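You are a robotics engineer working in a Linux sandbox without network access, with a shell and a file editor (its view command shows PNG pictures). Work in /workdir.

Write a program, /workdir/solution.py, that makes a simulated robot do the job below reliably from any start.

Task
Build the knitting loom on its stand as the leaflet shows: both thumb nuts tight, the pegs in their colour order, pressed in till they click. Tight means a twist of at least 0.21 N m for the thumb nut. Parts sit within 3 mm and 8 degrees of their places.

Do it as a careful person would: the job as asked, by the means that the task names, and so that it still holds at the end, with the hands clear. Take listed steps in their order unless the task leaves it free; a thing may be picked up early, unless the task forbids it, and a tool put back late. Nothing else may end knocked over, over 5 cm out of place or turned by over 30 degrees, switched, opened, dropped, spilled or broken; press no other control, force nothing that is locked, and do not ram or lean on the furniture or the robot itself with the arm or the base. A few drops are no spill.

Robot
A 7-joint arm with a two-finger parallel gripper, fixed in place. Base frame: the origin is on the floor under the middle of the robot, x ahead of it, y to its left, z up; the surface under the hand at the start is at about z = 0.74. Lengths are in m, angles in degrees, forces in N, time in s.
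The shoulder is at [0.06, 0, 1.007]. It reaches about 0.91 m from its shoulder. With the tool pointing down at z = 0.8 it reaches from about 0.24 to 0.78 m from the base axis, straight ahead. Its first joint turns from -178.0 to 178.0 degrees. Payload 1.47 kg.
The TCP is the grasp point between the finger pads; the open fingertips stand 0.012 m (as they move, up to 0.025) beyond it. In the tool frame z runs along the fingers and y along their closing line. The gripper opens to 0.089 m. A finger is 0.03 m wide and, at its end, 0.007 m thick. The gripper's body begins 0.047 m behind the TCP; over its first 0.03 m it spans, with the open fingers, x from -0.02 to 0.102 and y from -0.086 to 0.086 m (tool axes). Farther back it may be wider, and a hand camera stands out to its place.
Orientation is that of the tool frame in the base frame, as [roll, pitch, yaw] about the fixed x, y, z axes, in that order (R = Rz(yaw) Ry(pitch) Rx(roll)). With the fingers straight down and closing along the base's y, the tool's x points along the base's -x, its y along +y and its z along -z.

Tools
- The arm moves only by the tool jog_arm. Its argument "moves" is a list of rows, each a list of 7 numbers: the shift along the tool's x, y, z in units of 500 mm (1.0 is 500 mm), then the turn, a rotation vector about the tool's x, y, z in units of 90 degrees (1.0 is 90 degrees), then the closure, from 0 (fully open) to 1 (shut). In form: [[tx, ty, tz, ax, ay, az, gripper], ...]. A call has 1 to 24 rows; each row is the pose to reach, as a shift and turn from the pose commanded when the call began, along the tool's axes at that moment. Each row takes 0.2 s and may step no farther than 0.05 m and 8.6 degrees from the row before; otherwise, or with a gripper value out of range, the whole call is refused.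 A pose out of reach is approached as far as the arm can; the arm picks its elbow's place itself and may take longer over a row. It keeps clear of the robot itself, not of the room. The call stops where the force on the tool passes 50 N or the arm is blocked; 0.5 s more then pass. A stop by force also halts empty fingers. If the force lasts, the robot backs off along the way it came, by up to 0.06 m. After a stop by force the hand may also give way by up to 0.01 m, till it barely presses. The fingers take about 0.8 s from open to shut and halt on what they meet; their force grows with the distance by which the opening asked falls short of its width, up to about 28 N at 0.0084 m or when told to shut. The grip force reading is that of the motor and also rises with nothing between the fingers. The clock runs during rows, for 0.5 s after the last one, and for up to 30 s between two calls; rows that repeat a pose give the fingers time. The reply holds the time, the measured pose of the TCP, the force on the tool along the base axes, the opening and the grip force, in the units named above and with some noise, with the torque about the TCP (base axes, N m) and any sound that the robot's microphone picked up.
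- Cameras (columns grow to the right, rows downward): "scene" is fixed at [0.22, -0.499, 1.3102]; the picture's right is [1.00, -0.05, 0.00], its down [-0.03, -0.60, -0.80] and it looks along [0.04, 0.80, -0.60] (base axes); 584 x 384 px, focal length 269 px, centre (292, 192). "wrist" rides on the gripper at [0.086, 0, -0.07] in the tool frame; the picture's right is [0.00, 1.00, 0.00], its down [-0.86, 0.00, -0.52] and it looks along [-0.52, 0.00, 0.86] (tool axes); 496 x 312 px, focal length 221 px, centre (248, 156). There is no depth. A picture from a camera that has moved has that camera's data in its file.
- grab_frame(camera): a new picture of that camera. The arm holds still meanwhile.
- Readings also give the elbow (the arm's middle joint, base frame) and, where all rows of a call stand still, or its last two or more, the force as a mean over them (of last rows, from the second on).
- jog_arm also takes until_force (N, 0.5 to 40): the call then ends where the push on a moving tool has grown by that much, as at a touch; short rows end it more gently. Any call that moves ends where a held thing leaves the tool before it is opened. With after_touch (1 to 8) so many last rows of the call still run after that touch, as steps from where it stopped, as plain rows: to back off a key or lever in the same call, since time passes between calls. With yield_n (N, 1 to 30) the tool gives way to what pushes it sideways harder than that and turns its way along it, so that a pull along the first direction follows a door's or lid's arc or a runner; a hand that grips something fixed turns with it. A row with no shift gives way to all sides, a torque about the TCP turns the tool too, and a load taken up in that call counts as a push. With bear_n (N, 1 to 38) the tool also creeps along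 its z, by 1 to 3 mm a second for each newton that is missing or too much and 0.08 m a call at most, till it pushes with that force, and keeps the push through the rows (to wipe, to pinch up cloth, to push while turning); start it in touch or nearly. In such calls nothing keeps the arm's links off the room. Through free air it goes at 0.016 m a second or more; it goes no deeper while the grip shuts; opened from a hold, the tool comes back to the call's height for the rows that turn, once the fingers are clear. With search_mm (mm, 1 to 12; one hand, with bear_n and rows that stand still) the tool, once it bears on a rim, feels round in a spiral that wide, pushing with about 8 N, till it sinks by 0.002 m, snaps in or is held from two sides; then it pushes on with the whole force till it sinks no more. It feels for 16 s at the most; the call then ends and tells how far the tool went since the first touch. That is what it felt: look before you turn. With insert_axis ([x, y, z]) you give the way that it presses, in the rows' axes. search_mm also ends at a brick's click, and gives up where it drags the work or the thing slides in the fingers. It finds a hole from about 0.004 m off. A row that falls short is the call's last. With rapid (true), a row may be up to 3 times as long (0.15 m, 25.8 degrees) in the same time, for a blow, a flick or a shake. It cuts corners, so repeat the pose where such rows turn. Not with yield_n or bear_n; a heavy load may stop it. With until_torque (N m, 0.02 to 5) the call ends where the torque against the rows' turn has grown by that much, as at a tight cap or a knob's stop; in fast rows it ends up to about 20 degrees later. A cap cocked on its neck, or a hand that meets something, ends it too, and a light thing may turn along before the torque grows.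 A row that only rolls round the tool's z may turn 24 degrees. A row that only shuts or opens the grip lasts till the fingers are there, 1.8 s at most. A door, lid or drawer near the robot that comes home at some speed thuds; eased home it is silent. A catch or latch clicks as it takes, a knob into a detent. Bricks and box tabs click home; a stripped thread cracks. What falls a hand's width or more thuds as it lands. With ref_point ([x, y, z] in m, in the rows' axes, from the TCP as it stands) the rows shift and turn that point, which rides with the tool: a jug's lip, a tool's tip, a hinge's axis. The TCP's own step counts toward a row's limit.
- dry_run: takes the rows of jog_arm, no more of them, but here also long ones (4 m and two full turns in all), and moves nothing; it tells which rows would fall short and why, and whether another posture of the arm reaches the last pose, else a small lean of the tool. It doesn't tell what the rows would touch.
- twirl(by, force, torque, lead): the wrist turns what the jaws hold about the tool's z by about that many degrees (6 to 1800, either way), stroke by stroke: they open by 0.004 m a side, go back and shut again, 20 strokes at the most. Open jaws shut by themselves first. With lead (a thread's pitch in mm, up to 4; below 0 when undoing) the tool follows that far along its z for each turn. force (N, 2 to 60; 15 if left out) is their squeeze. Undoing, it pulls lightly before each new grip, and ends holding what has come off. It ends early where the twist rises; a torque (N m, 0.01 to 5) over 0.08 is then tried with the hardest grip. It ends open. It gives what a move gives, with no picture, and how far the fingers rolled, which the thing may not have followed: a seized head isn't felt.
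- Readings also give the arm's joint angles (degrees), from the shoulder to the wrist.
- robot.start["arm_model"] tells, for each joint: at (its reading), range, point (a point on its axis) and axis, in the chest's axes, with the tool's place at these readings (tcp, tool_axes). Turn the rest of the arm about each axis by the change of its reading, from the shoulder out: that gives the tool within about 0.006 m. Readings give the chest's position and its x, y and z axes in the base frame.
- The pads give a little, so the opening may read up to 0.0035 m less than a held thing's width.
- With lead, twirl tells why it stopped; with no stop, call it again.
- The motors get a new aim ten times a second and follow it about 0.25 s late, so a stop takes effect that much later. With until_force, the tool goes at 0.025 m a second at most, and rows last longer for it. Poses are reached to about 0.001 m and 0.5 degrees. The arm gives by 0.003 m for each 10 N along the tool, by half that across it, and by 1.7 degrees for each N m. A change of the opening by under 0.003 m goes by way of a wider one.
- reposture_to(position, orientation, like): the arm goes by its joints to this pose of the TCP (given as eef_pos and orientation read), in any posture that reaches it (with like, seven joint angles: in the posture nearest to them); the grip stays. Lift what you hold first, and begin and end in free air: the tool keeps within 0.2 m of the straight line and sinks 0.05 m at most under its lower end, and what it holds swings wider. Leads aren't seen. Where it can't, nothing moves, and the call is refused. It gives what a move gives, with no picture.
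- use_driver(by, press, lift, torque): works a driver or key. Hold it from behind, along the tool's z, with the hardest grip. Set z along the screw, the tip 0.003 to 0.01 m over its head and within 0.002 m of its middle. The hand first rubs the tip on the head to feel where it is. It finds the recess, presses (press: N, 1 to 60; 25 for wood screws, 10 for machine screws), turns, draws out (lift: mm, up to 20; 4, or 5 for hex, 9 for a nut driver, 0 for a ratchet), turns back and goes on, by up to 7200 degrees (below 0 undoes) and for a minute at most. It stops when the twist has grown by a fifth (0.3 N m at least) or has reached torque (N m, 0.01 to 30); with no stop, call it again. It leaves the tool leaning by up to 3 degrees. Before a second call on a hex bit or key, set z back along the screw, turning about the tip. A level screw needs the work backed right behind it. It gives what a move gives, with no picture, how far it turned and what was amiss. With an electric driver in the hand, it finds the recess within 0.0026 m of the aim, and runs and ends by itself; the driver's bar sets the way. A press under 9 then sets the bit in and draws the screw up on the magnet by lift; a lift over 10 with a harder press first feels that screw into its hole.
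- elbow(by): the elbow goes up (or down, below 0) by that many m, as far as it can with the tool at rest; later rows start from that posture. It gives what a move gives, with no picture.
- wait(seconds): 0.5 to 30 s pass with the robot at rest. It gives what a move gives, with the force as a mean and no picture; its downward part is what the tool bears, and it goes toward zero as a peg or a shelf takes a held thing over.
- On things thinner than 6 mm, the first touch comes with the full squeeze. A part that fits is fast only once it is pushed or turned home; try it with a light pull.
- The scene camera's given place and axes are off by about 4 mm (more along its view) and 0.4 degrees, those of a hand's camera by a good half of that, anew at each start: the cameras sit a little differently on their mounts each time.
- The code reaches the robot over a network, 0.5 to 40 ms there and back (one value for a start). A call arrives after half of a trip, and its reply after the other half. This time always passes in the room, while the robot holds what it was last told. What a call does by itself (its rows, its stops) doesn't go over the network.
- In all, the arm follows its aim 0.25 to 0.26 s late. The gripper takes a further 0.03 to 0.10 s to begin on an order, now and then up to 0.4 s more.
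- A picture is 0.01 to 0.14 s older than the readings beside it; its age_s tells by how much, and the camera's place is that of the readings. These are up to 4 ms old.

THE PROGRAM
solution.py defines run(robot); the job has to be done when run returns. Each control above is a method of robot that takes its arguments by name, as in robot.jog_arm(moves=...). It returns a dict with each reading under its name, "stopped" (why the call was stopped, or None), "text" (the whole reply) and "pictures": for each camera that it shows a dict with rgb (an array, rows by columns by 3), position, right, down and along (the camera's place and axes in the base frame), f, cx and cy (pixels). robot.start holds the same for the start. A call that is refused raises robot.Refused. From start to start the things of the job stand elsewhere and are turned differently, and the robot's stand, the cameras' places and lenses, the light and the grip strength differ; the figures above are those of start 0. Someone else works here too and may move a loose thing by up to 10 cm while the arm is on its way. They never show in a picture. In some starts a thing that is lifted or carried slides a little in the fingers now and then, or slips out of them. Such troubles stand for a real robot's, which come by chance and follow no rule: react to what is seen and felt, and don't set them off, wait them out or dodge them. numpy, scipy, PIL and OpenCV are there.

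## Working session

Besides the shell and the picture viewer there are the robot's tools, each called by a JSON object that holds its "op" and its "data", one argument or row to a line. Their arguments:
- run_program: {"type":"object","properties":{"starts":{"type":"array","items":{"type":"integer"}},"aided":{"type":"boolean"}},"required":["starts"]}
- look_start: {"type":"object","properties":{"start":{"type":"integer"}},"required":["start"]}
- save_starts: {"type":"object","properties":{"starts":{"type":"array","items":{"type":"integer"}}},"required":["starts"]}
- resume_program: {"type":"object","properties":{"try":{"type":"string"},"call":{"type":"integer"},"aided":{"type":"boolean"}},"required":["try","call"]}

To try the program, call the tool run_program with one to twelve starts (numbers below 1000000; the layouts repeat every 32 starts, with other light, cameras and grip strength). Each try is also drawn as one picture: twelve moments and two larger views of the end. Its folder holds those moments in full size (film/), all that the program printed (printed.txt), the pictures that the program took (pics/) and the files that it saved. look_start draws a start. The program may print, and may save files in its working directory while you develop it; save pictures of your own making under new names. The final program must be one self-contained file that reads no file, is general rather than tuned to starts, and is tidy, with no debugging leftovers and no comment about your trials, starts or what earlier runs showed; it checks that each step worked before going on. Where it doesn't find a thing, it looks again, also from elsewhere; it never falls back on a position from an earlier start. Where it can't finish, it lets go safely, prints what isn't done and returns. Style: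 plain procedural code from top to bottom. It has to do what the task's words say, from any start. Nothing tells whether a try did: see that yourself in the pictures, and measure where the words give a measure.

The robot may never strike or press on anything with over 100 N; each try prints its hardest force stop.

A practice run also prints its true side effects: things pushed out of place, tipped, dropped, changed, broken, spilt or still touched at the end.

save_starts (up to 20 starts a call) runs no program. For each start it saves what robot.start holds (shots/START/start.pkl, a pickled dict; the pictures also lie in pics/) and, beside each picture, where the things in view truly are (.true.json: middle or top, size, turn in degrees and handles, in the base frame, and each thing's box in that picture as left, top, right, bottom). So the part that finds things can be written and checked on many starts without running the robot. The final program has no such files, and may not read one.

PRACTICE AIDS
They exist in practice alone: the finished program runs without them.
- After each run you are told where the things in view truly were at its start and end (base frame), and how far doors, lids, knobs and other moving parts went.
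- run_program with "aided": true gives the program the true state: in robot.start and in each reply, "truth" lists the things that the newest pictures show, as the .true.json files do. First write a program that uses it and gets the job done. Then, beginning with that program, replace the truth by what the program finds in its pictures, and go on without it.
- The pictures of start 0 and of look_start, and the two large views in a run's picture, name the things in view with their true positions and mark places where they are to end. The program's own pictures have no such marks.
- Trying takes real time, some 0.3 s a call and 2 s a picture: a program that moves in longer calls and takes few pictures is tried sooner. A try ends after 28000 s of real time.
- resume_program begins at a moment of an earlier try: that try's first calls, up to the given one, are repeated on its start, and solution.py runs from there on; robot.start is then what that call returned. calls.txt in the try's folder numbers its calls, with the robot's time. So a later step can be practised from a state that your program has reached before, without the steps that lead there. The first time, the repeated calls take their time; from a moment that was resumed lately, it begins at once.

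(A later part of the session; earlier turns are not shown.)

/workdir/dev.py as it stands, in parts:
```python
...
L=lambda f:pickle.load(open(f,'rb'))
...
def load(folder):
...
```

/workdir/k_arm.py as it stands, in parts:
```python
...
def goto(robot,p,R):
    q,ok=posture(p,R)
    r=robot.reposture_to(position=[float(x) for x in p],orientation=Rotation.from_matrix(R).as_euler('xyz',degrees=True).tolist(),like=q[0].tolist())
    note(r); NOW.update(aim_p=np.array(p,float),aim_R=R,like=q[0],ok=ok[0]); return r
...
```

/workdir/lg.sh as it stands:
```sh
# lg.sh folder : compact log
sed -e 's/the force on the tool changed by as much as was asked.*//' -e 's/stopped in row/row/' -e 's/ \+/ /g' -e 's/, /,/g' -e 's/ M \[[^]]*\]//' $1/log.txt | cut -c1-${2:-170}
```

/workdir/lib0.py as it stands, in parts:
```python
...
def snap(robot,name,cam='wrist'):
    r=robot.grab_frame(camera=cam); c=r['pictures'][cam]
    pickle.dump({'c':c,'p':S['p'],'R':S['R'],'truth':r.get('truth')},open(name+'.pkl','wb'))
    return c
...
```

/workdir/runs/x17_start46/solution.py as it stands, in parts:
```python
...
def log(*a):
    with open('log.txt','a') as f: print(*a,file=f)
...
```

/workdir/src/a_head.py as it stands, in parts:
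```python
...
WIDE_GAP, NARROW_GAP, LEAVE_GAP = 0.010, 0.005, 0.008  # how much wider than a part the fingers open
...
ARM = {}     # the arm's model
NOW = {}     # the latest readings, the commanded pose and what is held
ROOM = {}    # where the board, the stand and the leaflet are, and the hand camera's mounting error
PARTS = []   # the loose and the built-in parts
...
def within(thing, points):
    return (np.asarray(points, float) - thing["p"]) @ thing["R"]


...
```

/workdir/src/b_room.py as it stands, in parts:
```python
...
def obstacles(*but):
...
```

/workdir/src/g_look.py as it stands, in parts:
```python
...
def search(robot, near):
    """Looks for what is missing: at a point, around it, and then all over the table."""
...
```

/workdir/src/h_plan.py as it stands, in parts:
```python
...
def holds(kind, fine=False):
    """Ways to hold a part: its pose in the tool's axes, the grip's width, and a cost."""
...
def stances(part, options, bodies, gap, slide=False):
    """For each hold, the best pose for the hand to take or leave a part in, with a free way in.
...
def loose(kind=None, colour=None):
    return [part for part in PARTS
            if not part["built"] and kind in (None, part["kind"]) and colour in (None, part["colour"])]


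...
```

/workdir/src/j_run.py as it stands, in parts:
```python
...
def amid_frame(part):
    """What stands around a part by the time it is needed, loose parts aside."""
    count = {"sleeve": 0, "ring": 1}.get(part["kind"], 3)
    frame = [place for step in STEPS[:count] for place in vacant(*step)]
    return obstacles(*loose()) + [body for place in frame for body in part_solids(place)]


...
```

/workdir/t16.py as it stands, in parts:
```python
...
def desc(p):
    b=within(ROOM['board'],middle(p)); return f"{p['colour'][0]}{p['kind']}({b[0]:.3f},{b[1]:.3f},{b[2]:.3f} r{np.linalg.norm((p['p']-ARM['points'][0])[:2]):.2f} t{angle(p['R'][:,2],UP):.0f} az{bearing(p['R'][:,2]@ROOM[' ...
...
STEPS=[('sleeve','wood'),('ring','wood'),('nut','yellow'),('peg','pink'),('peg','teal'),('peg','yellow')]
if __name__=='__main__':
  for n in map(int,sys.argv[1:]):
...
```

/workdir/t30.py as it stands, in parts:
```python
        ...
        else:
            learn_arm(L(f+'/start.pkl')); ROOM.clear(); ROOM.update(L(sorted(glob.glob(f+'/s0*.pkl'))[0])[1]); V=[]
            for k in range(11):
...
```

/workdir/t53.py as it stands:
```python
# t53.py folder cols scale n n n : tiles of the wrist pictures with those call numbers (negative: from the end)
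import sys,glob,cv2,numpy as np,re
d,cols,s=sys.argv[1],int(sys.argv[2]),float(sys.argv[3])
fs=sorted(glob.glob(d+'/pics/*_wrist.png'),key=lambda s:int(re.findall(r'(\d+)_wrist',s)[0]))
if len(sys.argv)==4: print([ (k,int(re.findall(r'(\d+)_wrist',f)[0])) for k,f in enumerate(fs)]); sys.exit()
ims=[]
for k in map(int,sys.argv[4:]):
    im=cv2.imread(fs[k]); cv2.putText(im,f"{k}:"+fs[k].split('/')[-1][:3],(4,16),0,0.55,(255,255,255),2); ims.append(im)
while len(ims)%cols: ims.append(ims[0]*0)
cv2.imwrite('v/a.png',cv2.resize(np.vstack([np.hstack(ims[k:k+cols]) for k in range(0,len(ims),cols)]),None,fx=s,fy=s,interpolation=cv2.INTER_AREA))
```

View /workdir/v/a.png

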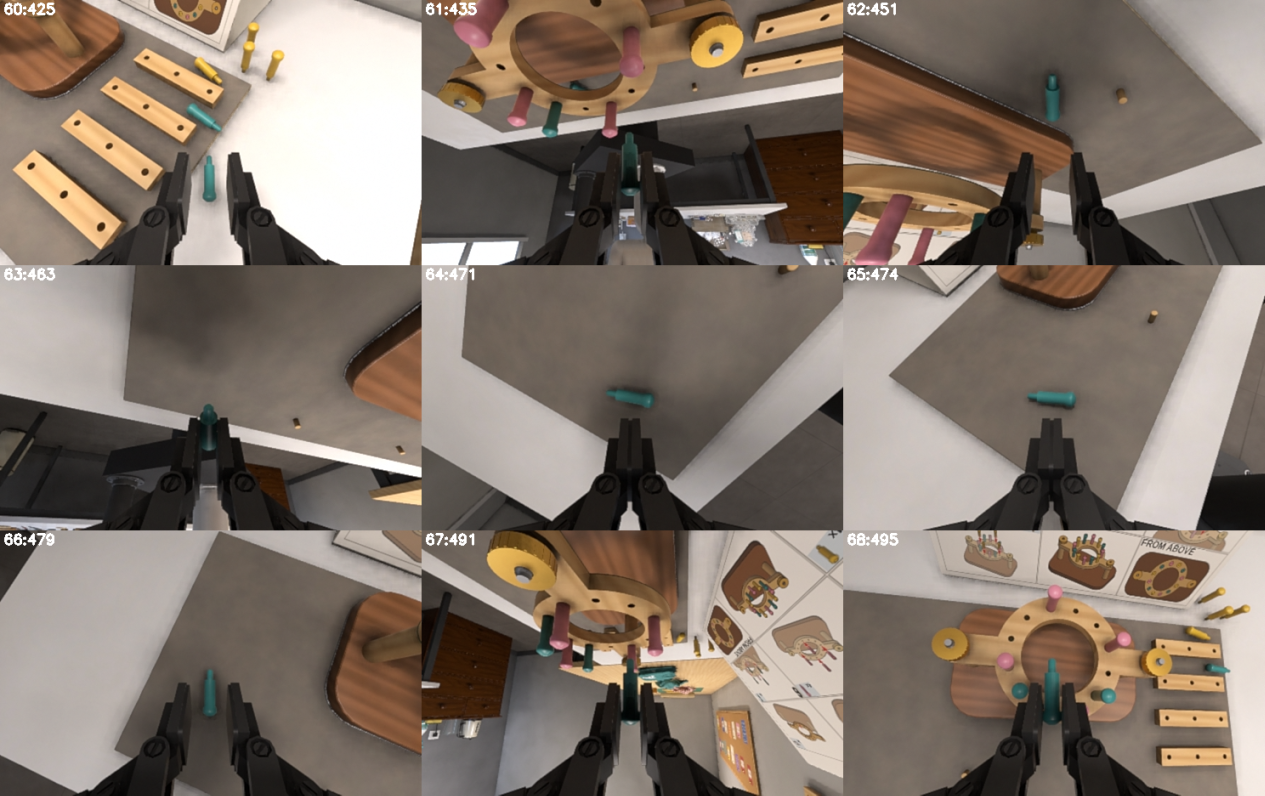

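```bash
cd /workdir && sed -n 452,545p runs/041_start2012/calls.txt | sed 's/ s / /; s/jog_arm/j/; s/reposture_to/R/; s/grab_frame/G/; s/wait/w/' | tr '\n' ';'; python3 t53.py runs/041_start2012 3 0.85 69 70 71 72 73 74 75 76 77 78 79 80; for k in 491 495 498 502 516 525 534 539 543 554 570; do python3 -c "
import json;d=json.load(open('runs/041_start2012/pics/${k}_wrist.json'));print($k,{a:d[a] for a in d if a in('time_s','position')})"; done
```

```text
452 928.8 R;453 929.8 w;454 929.8 G;455 935.7 R;456 936.5 R;457 937.5 w;458 937.5 G;459 939.9 j;460 940.6 j;461 943.6 j;462 946.5 j;463 947.8 j;464 948.6 j;465 950.1 j;466 951.2 j;467 955.4 j;468 957.4 R;469 959.4 R;470 960.4 w;471 960.4 G;472 963.3 j;473 964.4 j;474 965.1 j;475 966.5 j;476 967.6 j;477 970.2 R;478 972.0 R;479 973.0 w;480 973.1 G;481 976.6 j;482 977.3 j;483 979.0 j;484 980.1 j;485 981.0 j;486 982.6 j;487 984.5 R;488 985.6 w;489 985.6 G;490 987.2 R;491 988.8 R;492 990.0 R;493 991.0 w;494 991.0 G;495 993.1 j;496 994.5 R;497 995.6 w;498 995.6 G;499 998.5 j;500 999.8 j;501 1000.5 j;502 1001.2 j;503 1002.0 j;504 1003.1 j;505 1004.4 j;506 1006.5 R;507 1008.5 R;508 1009.5 w;509 1009.6 G;510 1011.9 j;511 1012.6 j;512 1013.3 j;513 1014.0 j;514 1017.0 j;515 1018.7 j;516 1020.0 j;517 1023.1 j;518 1024.2 j;519 1025.3 j;520 1026.0 j;521 1027.3 j;522 1030.1 R;523 1031.2 w;524 1031.2 G;525 1032.9 R;526 1033.9 w;527 1033.9 G;528 1035.8 R;529 1037.4 R;530 1038.5 w;531 1038.5 G;532 1041.8 R;533 1045.0 R;534 1046.0 w;535 1046.0 G;536 1076.9 j;537 1078.0 R;538 1084.8 R;539 1085.9 R;540 1086.9 w;541 1086.9 G;542 1089.5 j;543 1090.2 j;544 1092.3 j;545 1093.4 j;491 {'position': [0.4199, 0.5242, 0.9176]}
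495 {'position': [0.4314, 0.3497, 1.0264]}
498 {'position': [0.4792, 0.3001, 1.0265]}
502 {'position': [0.4201, 0.5235, 0.917]}
516 {'position': [0.7167, 0.1436, 0.9483]}
525 {'position': [0.2739, 0.5435, 0.9061]}
534 {'position': [0.2981, 0.3975, 0.9161]}
539 {'position': [0.1678, 0.4499, 0.9156]}
543 {'position': [0.2282, 0.4564, 0.9532]}
554 {'position': [0.6422, 0.4088, 0.9858]}
570 {'position': [0.4317, 0.3499, 1.026]}
```

View /workdir/v/a.png

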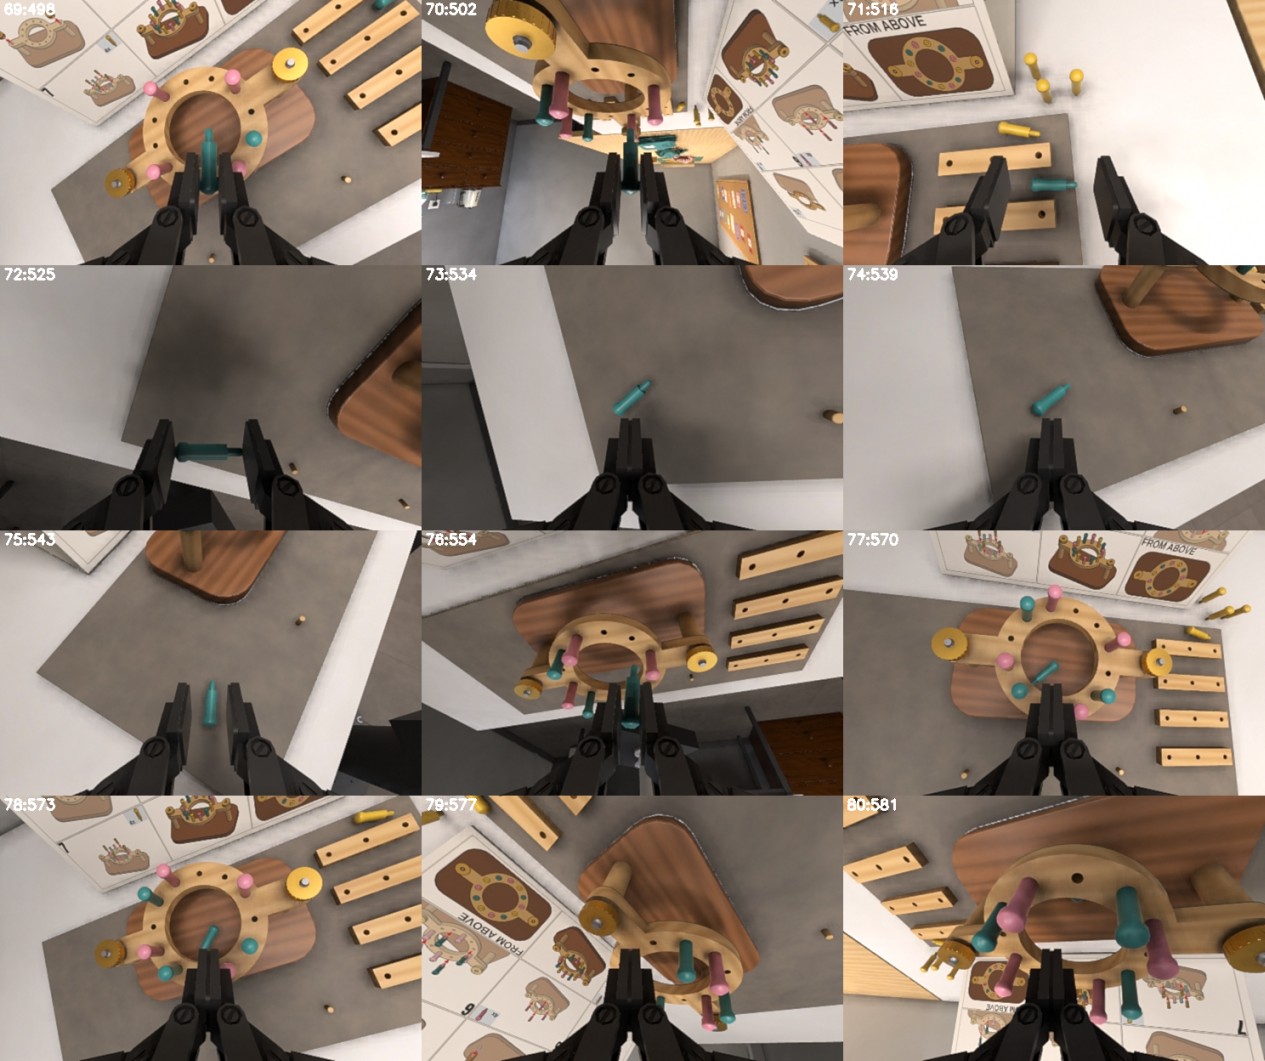

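```bash
cd /workdir && python3 - <<'E'
import cv2,numpy as np
ims=[]
for k in (554,502,435):
    im=cv2.imread(f'runs/041_start2012/pics/{k}_wrist.png')[130:270,195:300]
    im=(255*(im/255.)**0.55).astype(np.uint8)
    ims.append(cv2.resize(im,None,fx=4,fy=4,interpolation=cv2.INTER_CUBIC))
cv2.imwrite('v/a.png',np.hstack(ims))
import json
print(json.load(open('runs/041_start2012/pics/554_wrist.json')))
E
```

```text
{'position': [0.6422, 0.4088, 0.9858], 'right': [0.4897, -0.8719, 0.0018], 'down': [-0.6086, -0.3403, 0.7168], 'along': [-0.6244, -0.3522, -0.6973], 'f': 221.2, 'cx': 248.0, 'cy': 156.0, 'age_s': 0.038}
```

View /workdir/v/a.png

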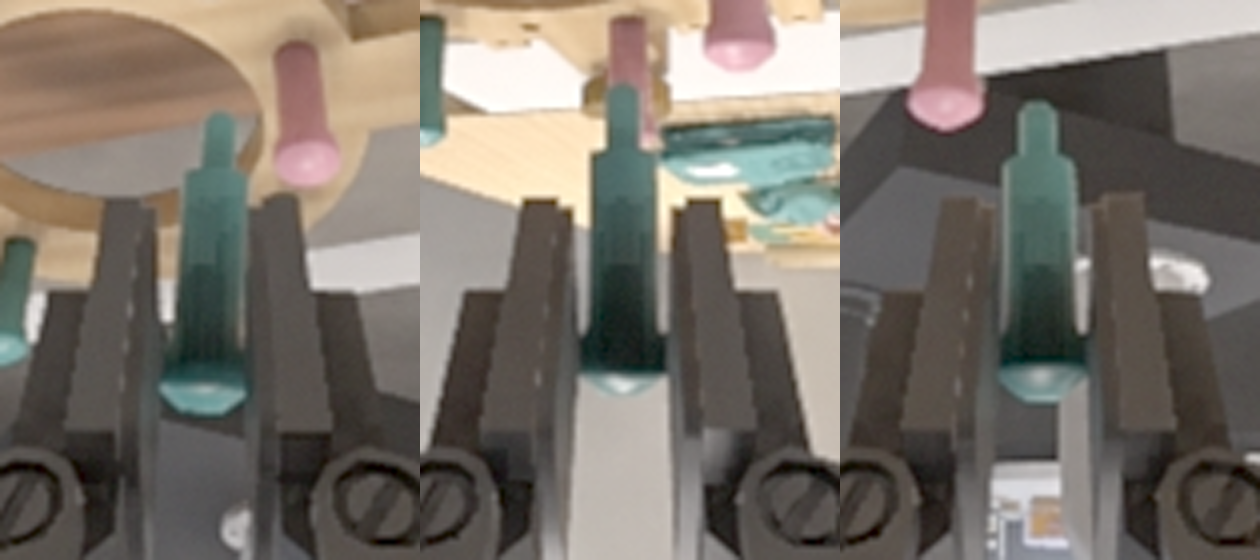

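```bash
cd /workdir && cat > t54.py <<'E'
import glob,re,numpy as np,sys
rows=[]
for f in sorted(glob.glob(sys.argv[1] if len(sys.argv)>1 else 'runs/03[5-9]_start*/log.txt')):
    blocks=re.split(r'\n(?=[^\n]* (?:MOVE|PUSH) )',open(f).read())
    for b in blocks:
        h=b.split('\n')[0]
        if not re.search(r'MOVE .peg',h) or ' built ' not in h or 'INJECT' in b: continue
        m=re.findall(r'a(\d+) held \(([\d.]+) ([\d.]+) ([\d.]+)\) \[([^\]]+)\] ([\d.]+)',b.split(' over ')[0])
        if not m or ' over ' not in b: continue
        m=m[-1]; d=np.array(m[4].split(),float)
        lean=int(re.search(r'lean (-?\d+)',h).group(1)); w=int(re.search(r' w (\d+)',h).group(1))
        tr=re.findall('TROUBLE (.*)',b)
        rows.append((d[1],d[0],d[2],float(m[5]),float(m[1]),float(m[2]),float(m[3]),lean,w,b.count(' over '),b.count(' feel '),tr[:1],f.split('/')[1],m[0]))
y=np.array([r[0] for r in rows]); print(len(y),'mean',y.mean().round(2),'pct',np.percentile(np.abs(y),[50,75,90,95,99]).round(2))
bad=np.array([r[9]>1 or r[10]>0 or bool(r[11]) for r in rows])
for lo,hi in((0,.3),(.3,.6),(.6,.9),(.9,1.2),(1.2,1.6),(1.6,9)):
    k=(np.abs(y)>=lo)&(np.abs(y)<hi); print(lo,hi,k.sum(),bad[k].sum())
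for r,b in sorted(zip(rows,bad),key=lambda x:-abs(x[0][0])):
    if abs(r[0])>1.0 or r[11] or r[9]>1: print(*r)
E
python3 t54.py | cut -c1-170; sed -n '/^def fit_outline/,/^def agreement/p' src/f_find.py
```

```text
602 mean 0.11 pct [0.38 0.67 1.03 1.28 1.72]
0 0.3 247 18
0.3 0.6 176 12
0.6 0.9 95 15
0.9 1.2 43 2
1.2 1.6 32 8
1.6 9 9 1
2.87 2.07 -1.4 3.73 0.73 0.86 0.93 30 14 1 1 ["the peg doesn't take hold in its hole"] 037_start261 63
2.53 0.14 0.55 3.54 0.68 0.7 0.89 45 14 1 0 [] 039_start341 108
-2.44 0.82 -0.15 3.16 0.65 0.68 0.8 45 14 1 0 [] 039_start328 316
1.79 0.36 3.02 2.92 0.71 0.77 0.85 -60 14 1 0 [] 036_start254 84
1.73 2.08 3.86 5.9 0.71 0.77 0.98 -60 14 1 0 [] 036_start236 64
-1.72 0.46 0.15 2.82 0.86 0.88 0.86 0 14 1 0 [] 036_start221 99
1.72 1.13 3.13 3.77 0.68 0.73 0.89 -60 14 1 0 [] 036_start229 62
1.7 0.87 4.29 4.78 0.68 0.75 0.92 -60 14 1 0 [] 039_start334 112
1.69 -0.45 0.53 1.3 0.81 0.84 0.92 0 14 1 0 [] 035_start209 80
1.55 0.27 -0.09 2.72 0.79 0.82 0.95 15 14 1 1 ["the peg isn't in the grip"] 039_start322 107
1.54 2.01 3.14 4.13 0.65 0.72 0.98 -60 14 1 0 [] 037_start273 63
1.53 0.97 4.56 4.1 0.63 0.73 0.93 -60 14 1 0 [] 036_start219 74
1.53 2.59 -1.66 1.65 0.83 0.86 0.85 0 14 1 0 [] 039_start328 318
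-1.51 -2.24 -0.51 2.54 0.69 0.8 0.94 30 14 1 0 ['there is no way to grip a teal peg'] 038_start318 95
1.5 -0.04 0.76 1.19 0.78 0.78 0.91 45 14 1 0 [] 037_start271 109
-1.46 0.17 -0.57 3.1 0.74 0.76 0.81 45 14 1 0 [] 037_start268 90
-1.45 1.5 -0.11 2.39 0.72 0.75 0.81 45 14 1 0 [] 038_start296 73
-1.43 0.23 -0.21 2.04 0.85 0.91 0.83 0 14 1 0 [] 036_start215 105
1.42 2.31 -1.02 0.88 0.8 0.88 0.95 0 14 1 0 [] 038_start313 65
-1.39 -1.78 1.09 3.28 0.77 0.81 0.94 0 14 1 0 [] 035_start209 78
-1.39 0.75 -0.33 1.76 0.83 0.89 0.9 0 14 1 0 [] 037_start262 120
1.37 1.44 -0.77 1.04 0.84 0.86 0.84 0 14 1 1 [] 037_start265 71
1.36 -2.51 1.66 0.87 0.64 0.66 0.92 30 14 1 0 [] 037_start261 76
1.35 0.06 0.05 2.07 0.78 0.83 0.94 30 14 1 1 [] 037_start285 84
-1.31 0.77 0.13 1.36 0.83 0.91 0.84 60 14 2 1 [] 035_start210 85
1.31 -0.86 -0.16 2.27 0.82 0.85 0.95 0 14 1 0 [] 036_start236 80
-1.28 -0.36 0.96 1.74 0.85 0.93 1.0 -15 14 1 0 [] 035_start213 74
-1.28 -1.12 -0.21 1.67 0.79 0.84 0.94 0 14 1 0 [] 036_start195 61
-1.28 1.7 -1.79 1.94 0.85 0.87 0.88 0 14 1 0 [] 036_start216 75
-1.28 -1.85 -0.19 1.6 0.79 0.86 0.94 0 14 1 0 [] 037_start195 66
-1.28 -1.17 1.05 2.38 0.85 0.92 0.99 -15 14 1 0 [] 038_start298 81
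1.27 0.23 -0.17 0.42 0.8 0.81 0.8 30 11 2 0 [] 036_start236 92
-1.27 2.18 -1.57 1.24 0.78 0.85 0.95 0 14 1 0 [] 037_start257 60
1.27 0.56 -0.12 1.44 0.84 0.88 0.8 30 14 1 0 [] 037_start267 78
1.27 0.81 4.1 4.29 0.69 0.74 0.94 -60 14 1 0 [] 037_start273 77
-1.26 0.1 -0.57 2.72 0.82 0.84 0.95 0 14 1 0 [] 035_start211 58
-1.26 -0.23 1.99 1.04 0.72 0.8 0.92 70 14 2 2 [] 039_start330 84
-1.24 0.5 -0.1 1.58 0.79 0.87 0.93 45 14 1 0 [] 036_start249 61
-1.21 -1.29 0.14 1.85 0.78 0.84 0.93 30 14 1 1 [] 038_start298 90
1.2 2.34 4.49 5.92 0.69 0.79 1.01 -60 14 1 0 [] 035_start209 76
-1.2 0.02 0.31 2.98 0.84 0.88 0.96 0 14 1 0 [] 039_start339 161
1.17 1.72 2.77 4.34 0.76 0.79 1.0 -60 14 1 1 [] 038_start288 83
1.16 2.61 4.78 6.85 0.71 0.81 1.02 -60 14 1 0 [] 035_start200 57
-1.14 1.27 -0.71 1.36 0.87 0.9 0.88 0 14 1 0 [] 035_start207 92
-1.13 0.51 -0.93 1.27 0.87 0.91 0.88 0 14 1 0 [] 035_start169 77
1.11 -0.93 -0.2 1.92 0.84 0.86 0.93 0 14 1 0 [] 037_start260 66
1.1 -0.06 1.23 1.06 0.9 0.9 0.8 0 14 1 0 [] 036_start236 109
1.1 -2.07 0.29 1.4 0.77 0.81 0.73 0 14 1 0 [] 036_start254 82
1.1 -1.72 1.12 1.06 0.81 0.83 0.94 15 14 1 0 [] 039_start322 123
1.1 1.98 -1.68 0.22 0.81 0.84 0.94 0 14 1 0 [] 039_start330 63
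-1.09 2.04 -2.81 1.48 0.77 0.82 0.95 0 14 1 0 [] 036_start214 57
1.09 -1.61 0.84 1.84 0.82 0.83 0.95 0 14 1 0 [] 036_start216 61
1.09 0.2 0.6 1.58 0.74 0.75 0.9 45 14 1 0 [] 036_start218 81
1.09 -0.64 -0.28 0.92 0.77 0.81 0.94 0 14 1 0 [] 037_start265 59
1.08 1.48 -0.98 1.11 0.73 0.74 0.63 30 11 1 0 [] 039_start341 100
1.07 1.95 -1.69 0.5 0.85 0.87 0.88 0 14 1 0 [] 037_start271 113
-1.05 0.51 -0.94 1.39 0.87 0.9 0.75 0 14 1 0 [] 037_start261 80
1.05 -1.19 0.37 1.23 0.79 0.8 0.86 45 11 2 0 [] 039_start338 118
1.04 -1.91 0.61 1.65 0.81 0.83 0.94 0 14 1 0 [] 035_start200 61
1.04 1.86 -1.81 1.14 0.85 0.88 0.88 0 14 1 0 [] 039_start341 110
-1.0263 -0.8959 1.021 0.96 0.71 0.76 0.83 45 14 1 0 [] 039_start339 165
1.02 -0.15 0.26 0.29 0.73 0.74 0.68 30 11 1 0 [] 038_start298 152
-1.01 0.05 -0.01 1.49 0.89 0.94 0.99 -15 14 1 0 [] 035_start207 80
-1.01 1.41 -2.1 1.46 0.81 0.86 0.95 0 14 1 0 [] 038_start307 47
0.81 -5.47 1.74 3.51 0.46 0.51 0.94 15 14 2 0 ["the peg doesn't click in"] 035_start195 93
-0.75 -0.81 0.59 1.55 0.88 0.92 0.99 -15 14 2 0 [] 035_start210 67
0.72 0.48 -0.73 0.85 0.88 0.9 0.82 15 14 2 0 ["the peg doesn't take hold in its hole"] 036_start214 81
-0.72 0.22 0.2 0.84 0.74 0.78 0.38 15 11 2 0 [] 037_start214 90
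0.71 2.24 5.78 1.97 0.51 0.73 0.8 0 14 2 0 ["the peg doesn't take hold in its hole"] 036_start219 106
0.67 1.36 -0.66 1.59 0.87 0.89 0.92 70 14 2 1 [] 038_start302 63
0.62 0.63 -0.82 1.12 0.78 0.81 0.4 15 14 2 0 [] 037_start260 93
0.62 0.35 0.5 1.58 0.81 0.83 0.75 30 11 2 0 [] 037_start267 82
-0.61 0.98 -0.9 1.76 0.85 0.88 0.69 0 14 2 1 [] 035_start211 72
0.6 -0.47 -0.98 1.19 0.72 0.77 0.41 15 11 2 0 [] 035_start208 93
0.54 0.36 0.3 0.39 0.86 0.89 0.39 -60 14 1 0 ['there is no way to grip a yellow peg'] 038_start296 112
-0.5 0.21 -0.35 1.05 0.88 0.89 0.79 45 14 2 1 [] 037_start262 91
0.45 -1.17 0.93 0.76 0.85 0.87 0.85 45 11 2 0 [] 035_start210 78
-0.45 1.98 3.82 1.62 0.71 0.84 0.64 0 14 2 0 ["the peg doesn't take hold in its hole"] 036_start219 115
-0.43 1.59 0.02 1.38 0.9 0.93 0.85 0 14 2 2 ["the peg doesn't take hold in its hole"] 036_start219 100
-0.42 2.54 3.98 0.79 0.67 0.79 0.69 0 14 2 0 ["the peg doesn't take hold in its hole"] 036_start219 103
-0.39 -5.21 6.75 2.98 0.88 0.87 0.76 0 14 2 2 ["a peg isn't where it was put"] 035_start207 99
0.35 0.82 0.29 0.76 0.88 0.89 0.82 -10 14 1 0 ['there is no way to grip a yellow peg'] 038_start298 158
0.27 3.19 3.19 0.95 0.74 0.87 0.69 0 14 2 0 ["the peg doesn't take hold in its hole"] 036_start219 109
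-0.22 0.76 1.06 0.5 0.83 0.93 1.03 -45 14 1 0 ['there is no way to grip a pink peg'] 039_start351 111
-0.18 1.81 5.19 3.32 0.55 0.8 0.75 0 14 2 0 ["a peg isn't where it was put"] 036_start219 118
0.16 -0.88 0.17 0.33 0.84 0.84 0.7 30 11 2 0 [] 037_start262 100
0.12 -1.32 0.36 1.36 0.8 0.82 0.91 0 14 2 1 ['there is no way to grip a teal peg'] 038_start307 86
0.11 0.65 0.43 0.19 0.81 0.85 0.67 -20 14 2 0 [] 039_start330 105
-0.1 0.24 -0.64 0.98 0.84 0.85 0.74 0 14 2 1 [] 036_start216 52
0.08 1.1 0.74 0.27 0.77 0.95 1.04 -45 14 2 0 [] 035_start195 59
0.07 2.86 3.37 1.44 0.75 0.89 0.69 0 14 2 0 ["the peg doesn't take hold in its hole"] 036_start219 112
0.05 -0.98 0.53 1.01 0.81 0.84 0.99 -20 14 2 0 [] 035_start211 51
-0.03 1.03 -0.82 1.06 0.79 0.8 0.85 45 11 2 0 [] 037_start257 66
0.03 -0.26 -0.14 0.74 0.91 0.93 0.99 -15 14 2 0 [] 039_start339 152
-0.02 0.82 0.87 0.12 0.81 0.94 1.04 -45 14 2 0 [] 039_start351 79
-0.01 -0.95 -0.1 1.04 0.83 0.83 0.94 30 14 2 1 ["the peg doesn't take hold in its hole"] 036_start236 58
def fit_outline(thing, seen, freedom, blurs=(2.5, 2.5, 1.2, 1.2, 0.7, 0.7), floors=()):
    """Moves a thing so that its outline meets its colour's mask, and so that it touches the floors.

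    freedom holds the likely shifts (m) and turns (radians) along the base axes."""
    steps = np.array([0.0005] * 3 + [0.0005 / LENGTH.get(thing["kind"], 0.2) * 2] * 3)
    change = np.zeros(6)
    for blur in blurs:
        poses = [pivoted(thing, change + step) for step in np.vstack([np.zeros(6), np.diag(steps)])]
        normal, pull = np.diag(1.0 / np.square(freedom)), -change / np.square(freedom)
        for view, corner, size, mask, weight in seen:
            drawn = [silhouette(view, pose, corner, size, 4) for pose in poses]
            counted = weight * cv2.dilate(drawn[0], np.ones((int(3 * blur) * 2 + 1,) * 2))
            misfits = np.array([cv2.GaussianBlur((mask - image) * counted, None, blur).ravel() for image in drawn])
            slopes = (misfits[0] - misfits[1:]) / steps[:, None]
            normal, pull = normal + 4 * slopes @ slopes.T, pull + 4 * slopes @ misfits[0]
        if floors:
            gaps = np.array([gap_below(pose, floors) for pose in poses]) / 0.00015
            slopes = (gaps[0] - gaps[1:]) / steps
            normal, pull = normal + np.outer(slopes, slopes), pull + slopes * gaps[0]
        change = change + np.clip(np.linalg.solve(normal, pull), -10 * steps, 10 * steps)
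    return pivoted(thing, change)


def agreement(thing, seen):
```

```bash
cd /workdir && cat > t55.py <<'E'
exec(open('t16.py').read().split("if __name__")[0].replace("STEPS=[","_S=["))
def first_states():
    out={}
    for d in sorted(glob.glob('runs/0[23]*_start*')):
        s=sorted(glob.glob(d+'/s0*.pkl'))
        if s and int(s[0][-8:-4])<140 and int(d[5:8])>=26: out.setdefault(int(d.split('start')[1])%32,[]).append(s[0])
    return out
def use(f):
    A,R_,P,N=L(f); ARM.update(A); ROOM.clear(); ROOM.update(R_); PARTS[:]=P; NOW.update(N); NOW['held']=None; ROOM['failed']=[]
def grown(bodies,m):
    return [b if b['floor'] else dict(b,half=b['half']+[m,m,0],corner=b['corner']+m) for b in bodies]
def count(p,b,gap,fine): return sum(s['cost']<np.inf for s in stances(p,holds(p['kind'],fine),b,gap))
if __name__=='__main__':
  S=first_states()
  for n in map(int,sys.argv[1:]):
    if n not in S: print(n,'no state'); continue
    use(S[n][-1])
    if any(p['built'] for p in PARTS): print(n,'built already')
    for p in loose():
        later=amid_frame(p); c=count(p,grown(later,.002),WIDE_GAP,False)
        if c>=3: continue
        now=obstacles(p); 
        print(n,S[n][-1][5:-10],desc(p),'stand',(within(ROOM['board'],ROOM['stand']['p'])[:2]*1000).round(),'later wide',count(p,later,WIDE_GAP,False),'+2:',c,'narrow',count(p,later,NARROW_GAP,True),'+1:',count(p,grown(later,.001),NARROW_GAP,True),'+2:',count(p,grown(later,.002),NARROW_GAP,True),'| now wide',count(p,now,WIDE_GAP,False),'narrow',count(p,now,NARROW_GAP,True),'+1:',count(p,grown(now,.001),NARROW_GAP,True),flush=True)
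E
export OMP_NUM_THREADS=1; (timeout 550 python3 t55.py $(seq 0 15) > tmp/a.txt 2>&1 & timeout 550 python3 t55.py $(seq 16 31) > tmp/b.txt 2>&1; wait); cat tmp/a.txt tmp/b.txt | sed 's/  */ /g'
```

```text
0 038_start288 ypeg(0.157,0.097,0.016 r0.69 t88 az-75) stand [ 2. 51.] later wide 1 +2: 0 narrow 1 +1: 1 +2: 0 | now wide 2 narrow 2 +1: 2
1 037_start257 tpeg(0.269,0.067,0.016 r0.63 t89 az19) stand [ 1. 50.] later wide 0 +2: 0 narrow 0 +1: 0 +2: 0 | now wide 0 narrow 0 +1: 0
1 037_start257 ypeg(0.160,0.055,0.016 r0.58 t89 az12) stand [ 1. 50.] later wide 0 +2: 0 narrow 3 +1: 2 +2: 2 | now wide 0 narrow 4 +1: 2
1 037_start257 ypeg(0.245,0.014,0.016 r0.61 t85 az-164) stand [ 1. 50.] later wide 0 +2: 0 narrow 0 +1: 0 +2: 0 | now wide 0 narrow 0 +1: 0
2 039_start322 tpeg(0.232,-0.048,0.016 r0.51 t86 az-5) stand [ 2. 50.] later wide 2 +2: 0 narrow 4 +1: 3 +2: 0 | now wide 2 narrow 4 +1: 3
2 039_start322 tpeg(0.165,0.056,0.016 r0.58 t82 az176) stand [ 2. 50.] later wide 1 +2: 1 narrow 5 +1: 4 +2: 3 | now wide 1 narrow 7 +1: 5
3 039_start323 ppeg(0.199,-0.094,0.016 r0.51 t85 az-177) stand [ 2. 50.] later wide 4 +2: 0 narrow 4 +1: 4 +2: 4 | now wide 4 narrow 4 +1: 4
4 037_start260 tpeg(0.154,-0.009,0.016 r0.47 t89 az115) stand [ 2. 50.] later wide 0 +2: 0 narrow 0 +1: 0 +2: 0 | now wide 0 narrow 0 +1: 0
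5 037_start261 tpeg(0.211,-0.040,0.016 r0.48 t87 az-176) stand [ 2. 51.] later wide 0 +2: 0 narrow 0 +1: 0 +2: 0 | now wide 0 narrow 0 +1: 0
5 037_start261 ypeg(0.182,0.007,0.016 r0.51 t88 az9) stand [ 2. 51.] later wide 2 +2: 0 narrow 2 +1: 2 +2: 0 | now wide 2 narrow 6 +1: 2
6 037_start262 ypeg(0.231,-0.044,0.016 r0.64 t88 az-151) stand [ 2. 51.] later wide 0 +2: 0 narrow 0 +1: 0 +2: 0 | now wide 0 narrow 0 +1: 0
7 029_start167 ppeg(0.206,0.122,0.016 r0.64 t90 az34) stand [ 2. 50.] later wide 2 +2: 2 narrow 13 +1: 12 +2: 11 | now wide 0 narrow 3 +1: 0
7 029_start167 ypeg(0.261,0.122,0.015 r0.69 t86 az-163) stand [ 2. 50.] later wide 4 +2: 0 narrow 12 +1: 6 +2: 2 | now wide 0 narrow 10 +1: 2
7 029_start167 ypeg(0.270,0.007,0.016 r0.56 t86 az27) stand [ 2. 50.] later wide 0 +2: 0 narrow 0 +1: 0 +2: 0 | now wide 0 narrow 0 +1: 0
8 039_start328 ypeg(0.302,-0.064,0.016 r0.62 t85 az111) stand [ 2. 51.] later wide 0 +2: 0 narrow 18 +1: 10 +2: 2 | now wide 0 narrow 18 +1: 10
9 037_start265 ppeg(0.150,-0.011,0.016 r0.53 t86 az109) stand [ 2. 51.] later wide 0 +2: 0 narrow 1 +1: 0 +2: 0 | now wide 0 narrow 1 +1: 0
10 039_start330 ypeg(0.268,0.179,0.007 r0.89 t86 az-75) stand [ 2. 50.] later wide 1 +2: 1 narrow 3 +1: 3 +2: 3 | now wide 0 narrow 0 +1: 0
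11 037_start267 ppeg(0.234,0.069,0.016 r0.64 t86 az-165) stand [ 2. 50.] later wide 0 +2: 0 narrow 0 +1: 0 +2: 0 | now wide 0 narrow 0 +1: 0
12 037_start268 ypeg(0.194,0.065,0.016 r0.68 t89 az-15) stand [ 2. 51.] later wide 0 +2: 0 narrow 0 +1: 0 +2: 0 | now wide 0 narrow 0 +1: 0
14 039_start334 ppeg(0.186,-0.099,0.016 r0.41 t86 az174) stand [ 2. 50.] later wide 2 +2: 2 narrow 2 +1: 2 +2: 2 | now wide 2 narrow 2 +1: 2
15 037_start271 ppeg(0.251,-0.043,0.016 r0.46 t86 az172) stand [ 2. 50.] later wide 0 +2: 0 narrow 0 +1: 0 +2: 0 | now wide 0 narrow 0 +1: 0
15 037_start271 ypeg(0.266,0.005,0.015 r0.49 t88 az11) stand [ 2. 50.] later wide 0 +2: 0 narrow 0 +1: 0 +2: 0 | now wide 0 narrow 0 +1: 0
16 035_start208 ppeg(0.303,0.083,0.016 r0.65 t88 az68) stand [ 2. 50.] later wide 1 +2: 0 narrow 25 +1: 23 +2: 16 | now wide 1 narrow 25 +1: 23
16 035_start208 ypeg(0.214,0.064,0.016 r0.61 t86 az176) stand [ 2. 50.] later wide 0 +2: 0 narrow 0 +1: 0 +2: 0 | now wide 0 narrow 0 +1: 0
16 035_start208 ynut(0.164,-0.047,0.016 r0.48 t0 az-77) stand [ 2. 50.] later wide 4 +2: 0 narrow 4 +1: 4 +2: 2 | now wide 3 narrow 3 +1: 3
17 037_start273 tpeg(0.167,0.010,0.016 r0.62 t87 az139) stand [ 2. 50.] later wide 0 +2: 0 narrow 0 +1: 0 +2: 0 | now wide 0 narrow 0 +1: 0
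18 039_start338 ppeg(0.291,0.017,0.016 r0.74 t83 az-165) stand [ 2. 51.] later wide 4 +2: 2 narrow 10 +1: 8 +2: 5 | now wide 2 narrow 8 +1: 6
19 039_start339 tpeg(0.163,0.034,0.016 r0.63 t89 az98) stand [ 2. 50.] later wide 0 +2: 0 narrow 2 +1: 2 +2: 0 | now wide 0 narrow 6 +1: 4
20 039_start340 tpeg(0.254,0.003,0.015 r0.55 t86 az4) stand [ 2. 50.] later wide 0 +2: 0 narrow 2 +1: 0 +2: 0 | now wide 0 narrow 2 +1: 0
21 039_start341 ppeg(0.246,0.058,0.017 r0.64 t87 az164) stand [ 2. 50.] later wide 0 +2: 0 narrow 0 +1: 0 +2: 0 | now wide 0 narrow 0 +1: 0
21 039_start341 ypeg(0.167,0.003,0.016 r0.57 t88 az-126) stand [ 2. 50.] later wide 0 +2: 0 narrow 0 +1: 0 +2: 0 | now wide 0 narrow 0 +1: 0
22 039_start342 tpeg(0.230,0.062,0.016 r0.66 t85 az-180) stand [ 2. 50.] later wide 0 +2: 0 narrow 4 +1: 0 +2: 0 | now wide 0 narrow 4 +1: 0
23 039_start343 ypeg(0.244,-0.043,0.016 r0.55 t88 az9) stand [ 2. 51.] later wide 0 +2: 0 narrow 0 +1: 0 +2: 0 | now wide 0 narrow 0 +1: 0
24 036_start216 tpeg(0.156,0.086,0.016 r0.63 t84 az-113) stand [ 2. 50.] later wide 0 +2: 0 narrow 0 +1: 0 +2: 0 | now wide 0 narrow 0 +1: 0
26 036_start218 tpeg(0.190,0.176,0.007 r0.70 t85 az-169) stand [ 2. 50.] later wide 2 +2: 2 narrow 8 +1: 8 +2: 8 | now wide 2 narrow 6 +1: 6
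26 036_start218 ypeg(0.239,-0.050,0.016 r0.50 t87 az-174) stand [ 2. 50.] later wide 0 +2: 0 narrow 0 +1: 0 +2: 0 | now wide 0 narrow 0 +1: 0
27 038_start315 ppeg(0.167,-0.049,0.016 r0.60 t89 az152) stand [ 2. 50.] later wide 4 +2: 2 narrow 16 +1: 13 +2: 10 | now wide 4 narrow 19 +1: 13
27 038_start315 ppeg(0.312,0.177,0.007 r0.87 t85 az164) stand [ 2. 50.] later wide 2 +2: 2 narrow 2 +1: 2 +2: 2 | now wide 2 narrow 2 +1: 2
27 038_start315 tpeg(0.186,0.017,0.016 r0.67 t85 az176) stand [ 2. 50.] later wide 0 +2: 0 narrow 1 +1: 0 +2: 0 | now wide 0 narrow 1 +1: 0
28 029_start188 tpeg(0.242,0.064,0.016 r0.64 t85 az164) stand [ 2. 50.] later wide 0 +2: 0 narrow 0 +1: 0 +2: 0 | now wide 0 narrow 0 +1: 0
28 029_start188 ypeg(0.279,0.191,0.024 r0.77 t0 az-117) stand [ 2. 50.] later wide 0 +2: 0 narrow 10 +1: 7 +2: 6 | now wide 0 narrow 0 +1: 0
29 037_start285 ppeg(0.252,-0.101,0.016 r0.39 t86 az159) stand [ 2. 50.] later wide 0 +2: 0 narrow 0 +1: 0 +2: 0 | now wide 0 narrow 0 +1: 0
29 037_start285 tpeg(0.162,-0.066,0.016 r0.39 t88 az70) stand [ 2. 50.] later wide 0 +2: 0 narrow 12 +1: 10 +2: 6 | now wide 0 narrow 11 +1: 9
30 038_start318 tpeg(0.261,0.001,0.015 r0.53 t86 az12) stand [ 2. 50.] later wide 0 +2: 0 narrow 0 +1: 0 +2: 0 | now wide 0 narrow 0 +1: 0
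30 038_start318 ynut(0.062,0.158,0.007 r0.66 t0 az-108) stand [ 2. 50.] later wide 0 +2: 0 narrow 0 +1: 0 +2: 0 | now wide 4 narrow 5 +1: 5
31 039_start351 tpeg(0.159,0.073,0.016 r0.65 t86 az-175) stand [ 2. 51.] later wide 2 +2: 2 narrow 12 +1: 11 +2: 6 | now wide 0 narrow 0 +1: 0
31 039_start351 ypeg(0.166,-0.003,0.016 r0.55 t88 az44) stand [ 2. 51.] later wide 0 +2: 0 narrow 2 +1: 2 +2: 0 | now wide 0 narrow 0 +1: 0
31 039_start351 ynut(0.213,0.008,0.016 r0.60 t0 az-53) stand [ 2. 51.] later wide 2 +2: 0 narrow 2 +1: 2 +2: 2 | now wide 0 narrow 2 +1: 0
```

```bash
cd /workdir && cat > t56.py <<'E'
import glob,re,numpy as np,sys,collections
S=collections.defaultdict(list)
for f in sorted(glob.glob(sys.argv[1] if len(sys.argv)>1 else 'runs/03[5-9]_start*/log.txt')):
    last='start'; ctx=[]
    for l in open(f):
        m=re.search(r'(MOVE|PUSH) .(\w+)\(.*',l)
        if m: last=m.group(1)+m.group(2)+('B' if ' built ' in l else 'r'); ctx=[]
        if ' twirl ' in l: last='twirl'; ctx.append(re.search(r'\[[^\]]*\]',l).group(0))
        if ' feel ' in l: ctx.append('feel')
        m=re.search(r'a\d+ stand \[([^\]]+)\] (\S+)',l)
        if m:
            d=np.array(m.group(1).split(),float); S[last+('+feel' if 'feel' in ctx else '')].append(np.linalg.norm(d))
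            if np.linalg.norm(d)>3: print(f.split('/')[1],l.split()[0],last,d[:2],m.group(2),re.sub(' +',' ',' '.join(ctx)))
            last='none'; ctx=[]
for k,v in S.items(): print(k,len(v),np.percentile(v,[50,90,100]).round(1))
E
python3 t56.py; python3 - <<'E'
import glob,json,re
for d in ('2018','2015'):
    c=open(f'/workdir/runs/041_start{d}/calls.txt').read().split('\n')
    prev=0; out=[]
    for l in c:
        p=l.split()
        if len(p)<4: continue
        t=float(p[1])
        if t-prev>6: out.append(f'{p[0]}:{p[3][:5]}@{t:.0f}+{t-prev:.0f}')
        prev=t
    print(d,' '.join(out))
E
```

```text
035_start207 170s PUSHpegr [-5.7  12.94] 2.29 
036_start195 471s MOVEnutB [ 2.55 -7.34] 1.34 feel
036_start216 295s MOVEnutB [-0.63 -4.12] -2.03 feel
038_start306 1148s MOVEpegB [-12.83  20.57] 0.31 
038_start306 1156s none [-15.15  20.87] -0.85 
038_start306 1162s none [-19.19  20.45] -3.38 
start 36 [0.4 0.8 1.7]
MOVEsleeveB 87 [0.2 0.5 1.3]
MOVEsleeveB+feel 34 [0.3 0.9 2.4]
MOVEringB 53 [0.2 0.5 0.8]
MOVEnutB 103 [0.4 0.7 1.1]
twirl 116 [0.4 0.9 1.4]
MOVEpegB 76 [ 0.3  0.6 24.2]
MOVEringB+feel 18 [0.2 0.9 2. ]
MOVEnutB+feel 30 [0.4 2.  7.8]
PUSHpegr 31 [ 0.3  0.5 14.1]
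MOVEnutr 78 [0.2 0.6 0.9]
MOVEpegB+feel 8 [0.3 0.4 0.5]
none 32 [ 0.2  0.3 28. ]
none+feel 1 [0.3 0.3 0.3]
MOVEpegr 4 [0.2 0.3 0.3]
PUSHringr 1 [0.6 0.6 0.6]
2018 56:repos@76+21 179:twirl@295+62 180:twirl@357+62 181:twirl@394+37 205:jog_a@433+11 222:twirl@502+53 223:twirl@564+61 224:twirl@608+44 476:jog_a@1010+31 491:repos@1060+32 506:repos@1109+32 521:jog_a@1160+33
2015 60:repos@83+16 90:jog_a@131+8 221:twirl@361+62 222:twirl@423+61 223:twirl@460+37 315:jog_a@584+12 335:twirl@659+52 336:twirl@720+61 337:twirl@764+44 458:jog_a@952+28 487:jog_a@1006+20 514:jog_a@1057+22 544:repos@1109+18 559:repos@1147+23 576:repos@1187+24 593:jog_a@1224+22
```

```bash
cd /workdir && cat > t57.py <<'E'
import glob,re,numpy as np,sys
for f in sorted(glob.glob(sys.argv[1] if len(sys.argv)>1 else 'runs/03[5-9]_start*/log.txt')):
    txt=re.sub(' +',' ',open(f).read())
    for b in re.split(r'\n(?=[^\n]* (?:MOVE|PUSH) )',txt):
        h=b.split('\n')[0]
        if not re.search(r'MOVE .nut',h) or ' built ' not in h or ' feel ' not in b: continue
        out=[]; t0=0
        for l in b.split('\n')[1:]:
            p=l.split(); t=int(p[0][:-1])
            if p[3] in('down','lower','again','feel'):
                F=np.array(re.search(r'F \[([^\]]+)\]',l).group(1).split(','),float)
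                out.append(p[3][0]+re.search(r'd=(\S+)',l).group(1)+(f'({t-t0}s)' if p[3]=='feel' else '')+(f'/{np.hypot(*F[:2]):.0f},{F[2]:.0f}N' if np.abs(F).max()>2.5 else '')+('!' if p[3]=='down' and 'row' in l else ''))
            if p[3]=='stand':
                d=np.array(re.search(r'\[([^\]]+)\]',l).group(1).split(),float); out.append(f'=> {np.linalg.norm(d):.1f}'); break
            t0=t
        print(f.split('/')[1][-3:],'L' if '-> ynut(-' in h else 'R',' '.join(out))
E
python3 t57.py; sh lg.sh runs/036_start195 330 | awk '{t=$1+0} t>425 && t<472'
```

```text
194 R d1.8! a5.1 f6.9(0s) l0.1 => 0.3
195 L d0.3! a5.8 f6.1(0s) l0.6 => 0.6
200 L d1.4! a4.0 f5.4(0s) l-0.1/3,-1N => 0.4
201 R d1.1! a5.6 f6.7(0s) l0.6 => 0.2
212 R d-0.0! a-0.4 f10.4(5s) l0.8 => 1.0
194 L d0.4! a0.0 f11.0(5s) l0.2 => 0.6
194 R d0.7! a0.2 f10.9(3s) l0.3 => 0.4
195 L d0.9! a0.8 f11.9(12s)/4,2N l-0.7 => 7.8
215 R d0.4! a0.6 f11.9(11s) l-0.7 => 1.4
216 R d0.8! a0.4 f11.1(14s)/8,7N l0.1 => 4.2
221 L d0.8/3,1N! a-0.1 f10.9(3s) l0.3 => 0.2
229 L d0.2! a0.6 f10.7(3s) l0.5 => 0.4
236 R d1.3! a6.3 f7.6(0s) l0.4 => 0.4
195 L d0.8! a0.4 f12.0(18s)/4,6N l-0.8 => 2.0
262 R d1.1! a-0.2 f11.5(5s) l-0.3 => 1.1
265 R d1.0! a6.1 f7.2(0s) l0.7 => 0.1
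268 R d1.0! a0.1 f11.7(8s)/3,0N l-0.5 => 2.2
288 R d1.2! a5.3 f6.5(0s) l0.5 => 0.2
290 R d0.8! a0.1 f10.6(3s) l0.6 => 0.3
291 L d1.5! a5.8 f7.3(0s) l0.5 => 0.1
296 R d0.6! a0.4 f10.9(3s) l0.3 => 0.3
302 R d1.1! a0.4 f11.2(2s) l-0.0 => 0.3
307 R d0.0! a0.4 f10.8(2s) l0.4 => 0.3
318 R d0.1! a0.0 f10.9(5s) l0.3 => 0.6
322 R d-0.0! a0.6 f10.6(4s) l0.6 => 0.1
323 R d1.0! a5.4 f6.4(0s) l0.1 => 0.3
330 R d0.4! a4.7 f5.1(0s) l0.8 => 0.9
334 R d0.4! a-0.2 f11.1(5s) l0.1 => 0.6
334 L d1.7! a5.6 f7.3(0s) l0.2 => 0.4
351 R d1.3! a4.9 f6.2(0s) l0.8 => 0.7
429s c203 a38 stand [ 0.38 -0.09 0. ] 0.07 0.98 0.78
429s c203 a38 ring 18 [ 0.01 -0.07 -0.08] -0.07
429s c203 a38 inspect wring(0.002,0.050,0.089 t0 az112) 0.91 0.93
429s c203 a38 inspect wsleeve(-0.104,0.050,0.054 t0 az-43) 0.00 0.00
429s c203 a38 inspect wsleeve(0.106,0.052,0.054 t0 az-43) 0.00 0.00
429s c203 a38 MOVE ynut(0.039,-0.177,0.007 t0 az43) lean 0 w 28 open 38 -> ynut(-0.104,0.050,0.103 t0 az-43) built 75 real 737
434s c207 a39 confirm ynut(0.039,-0.177,0.007 t0 az43) [-0.41 -0.26 0. ] 0.00 0.91 1.02
438s c209 a39 at [-0.1 0.4 0.5] F [0.6,0.2,-0.3] w 38.3
440s c210 a39 shut [0.1 0.7 0.5] F [0.2,0.5,-0.2] w 27.4
444s c214 a40 held (0.89 0.91 1.00) [ 1.39 0.16 -1.35] 1.63
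444s c214 a40 hover stand 0.59 0.98 0.52
446s c216 a40 over [-0.3 -0.2 -0. ] F [0.5,1.1,0.8] w 27.4
448s c217 a40 down [-0.2 -0.2 -3.9] d=0.9 F [0.6,-0.7,0.7] w 27.4 row 8: 
450s c218 a40 again d=0.8 F [0.0,-0.3,-1.5] w 27.4 row 5: 
462s c219 a40 feel [ 1.1 -9.6 -14.9] d=11.9 F [4.3,0.6,2.0] w 27.4 the tool went since the first touch: [0.001,-0.0088,-0.001]
463s c220 a40 lower [ 1. -9.7 6.6] d=-0.7 F [2.4,0.5,-0.1] w 27.4 row 3: 
464s c221 a40 open F [0.9,0.1,0.2] w 35.5
471s c228 a42 stand [ 2.55 -7.34 -0. ] 1.34 0.98 0.72
471s c228 a42 ring 16 [0.05 0.12 0.02] -0.05
```

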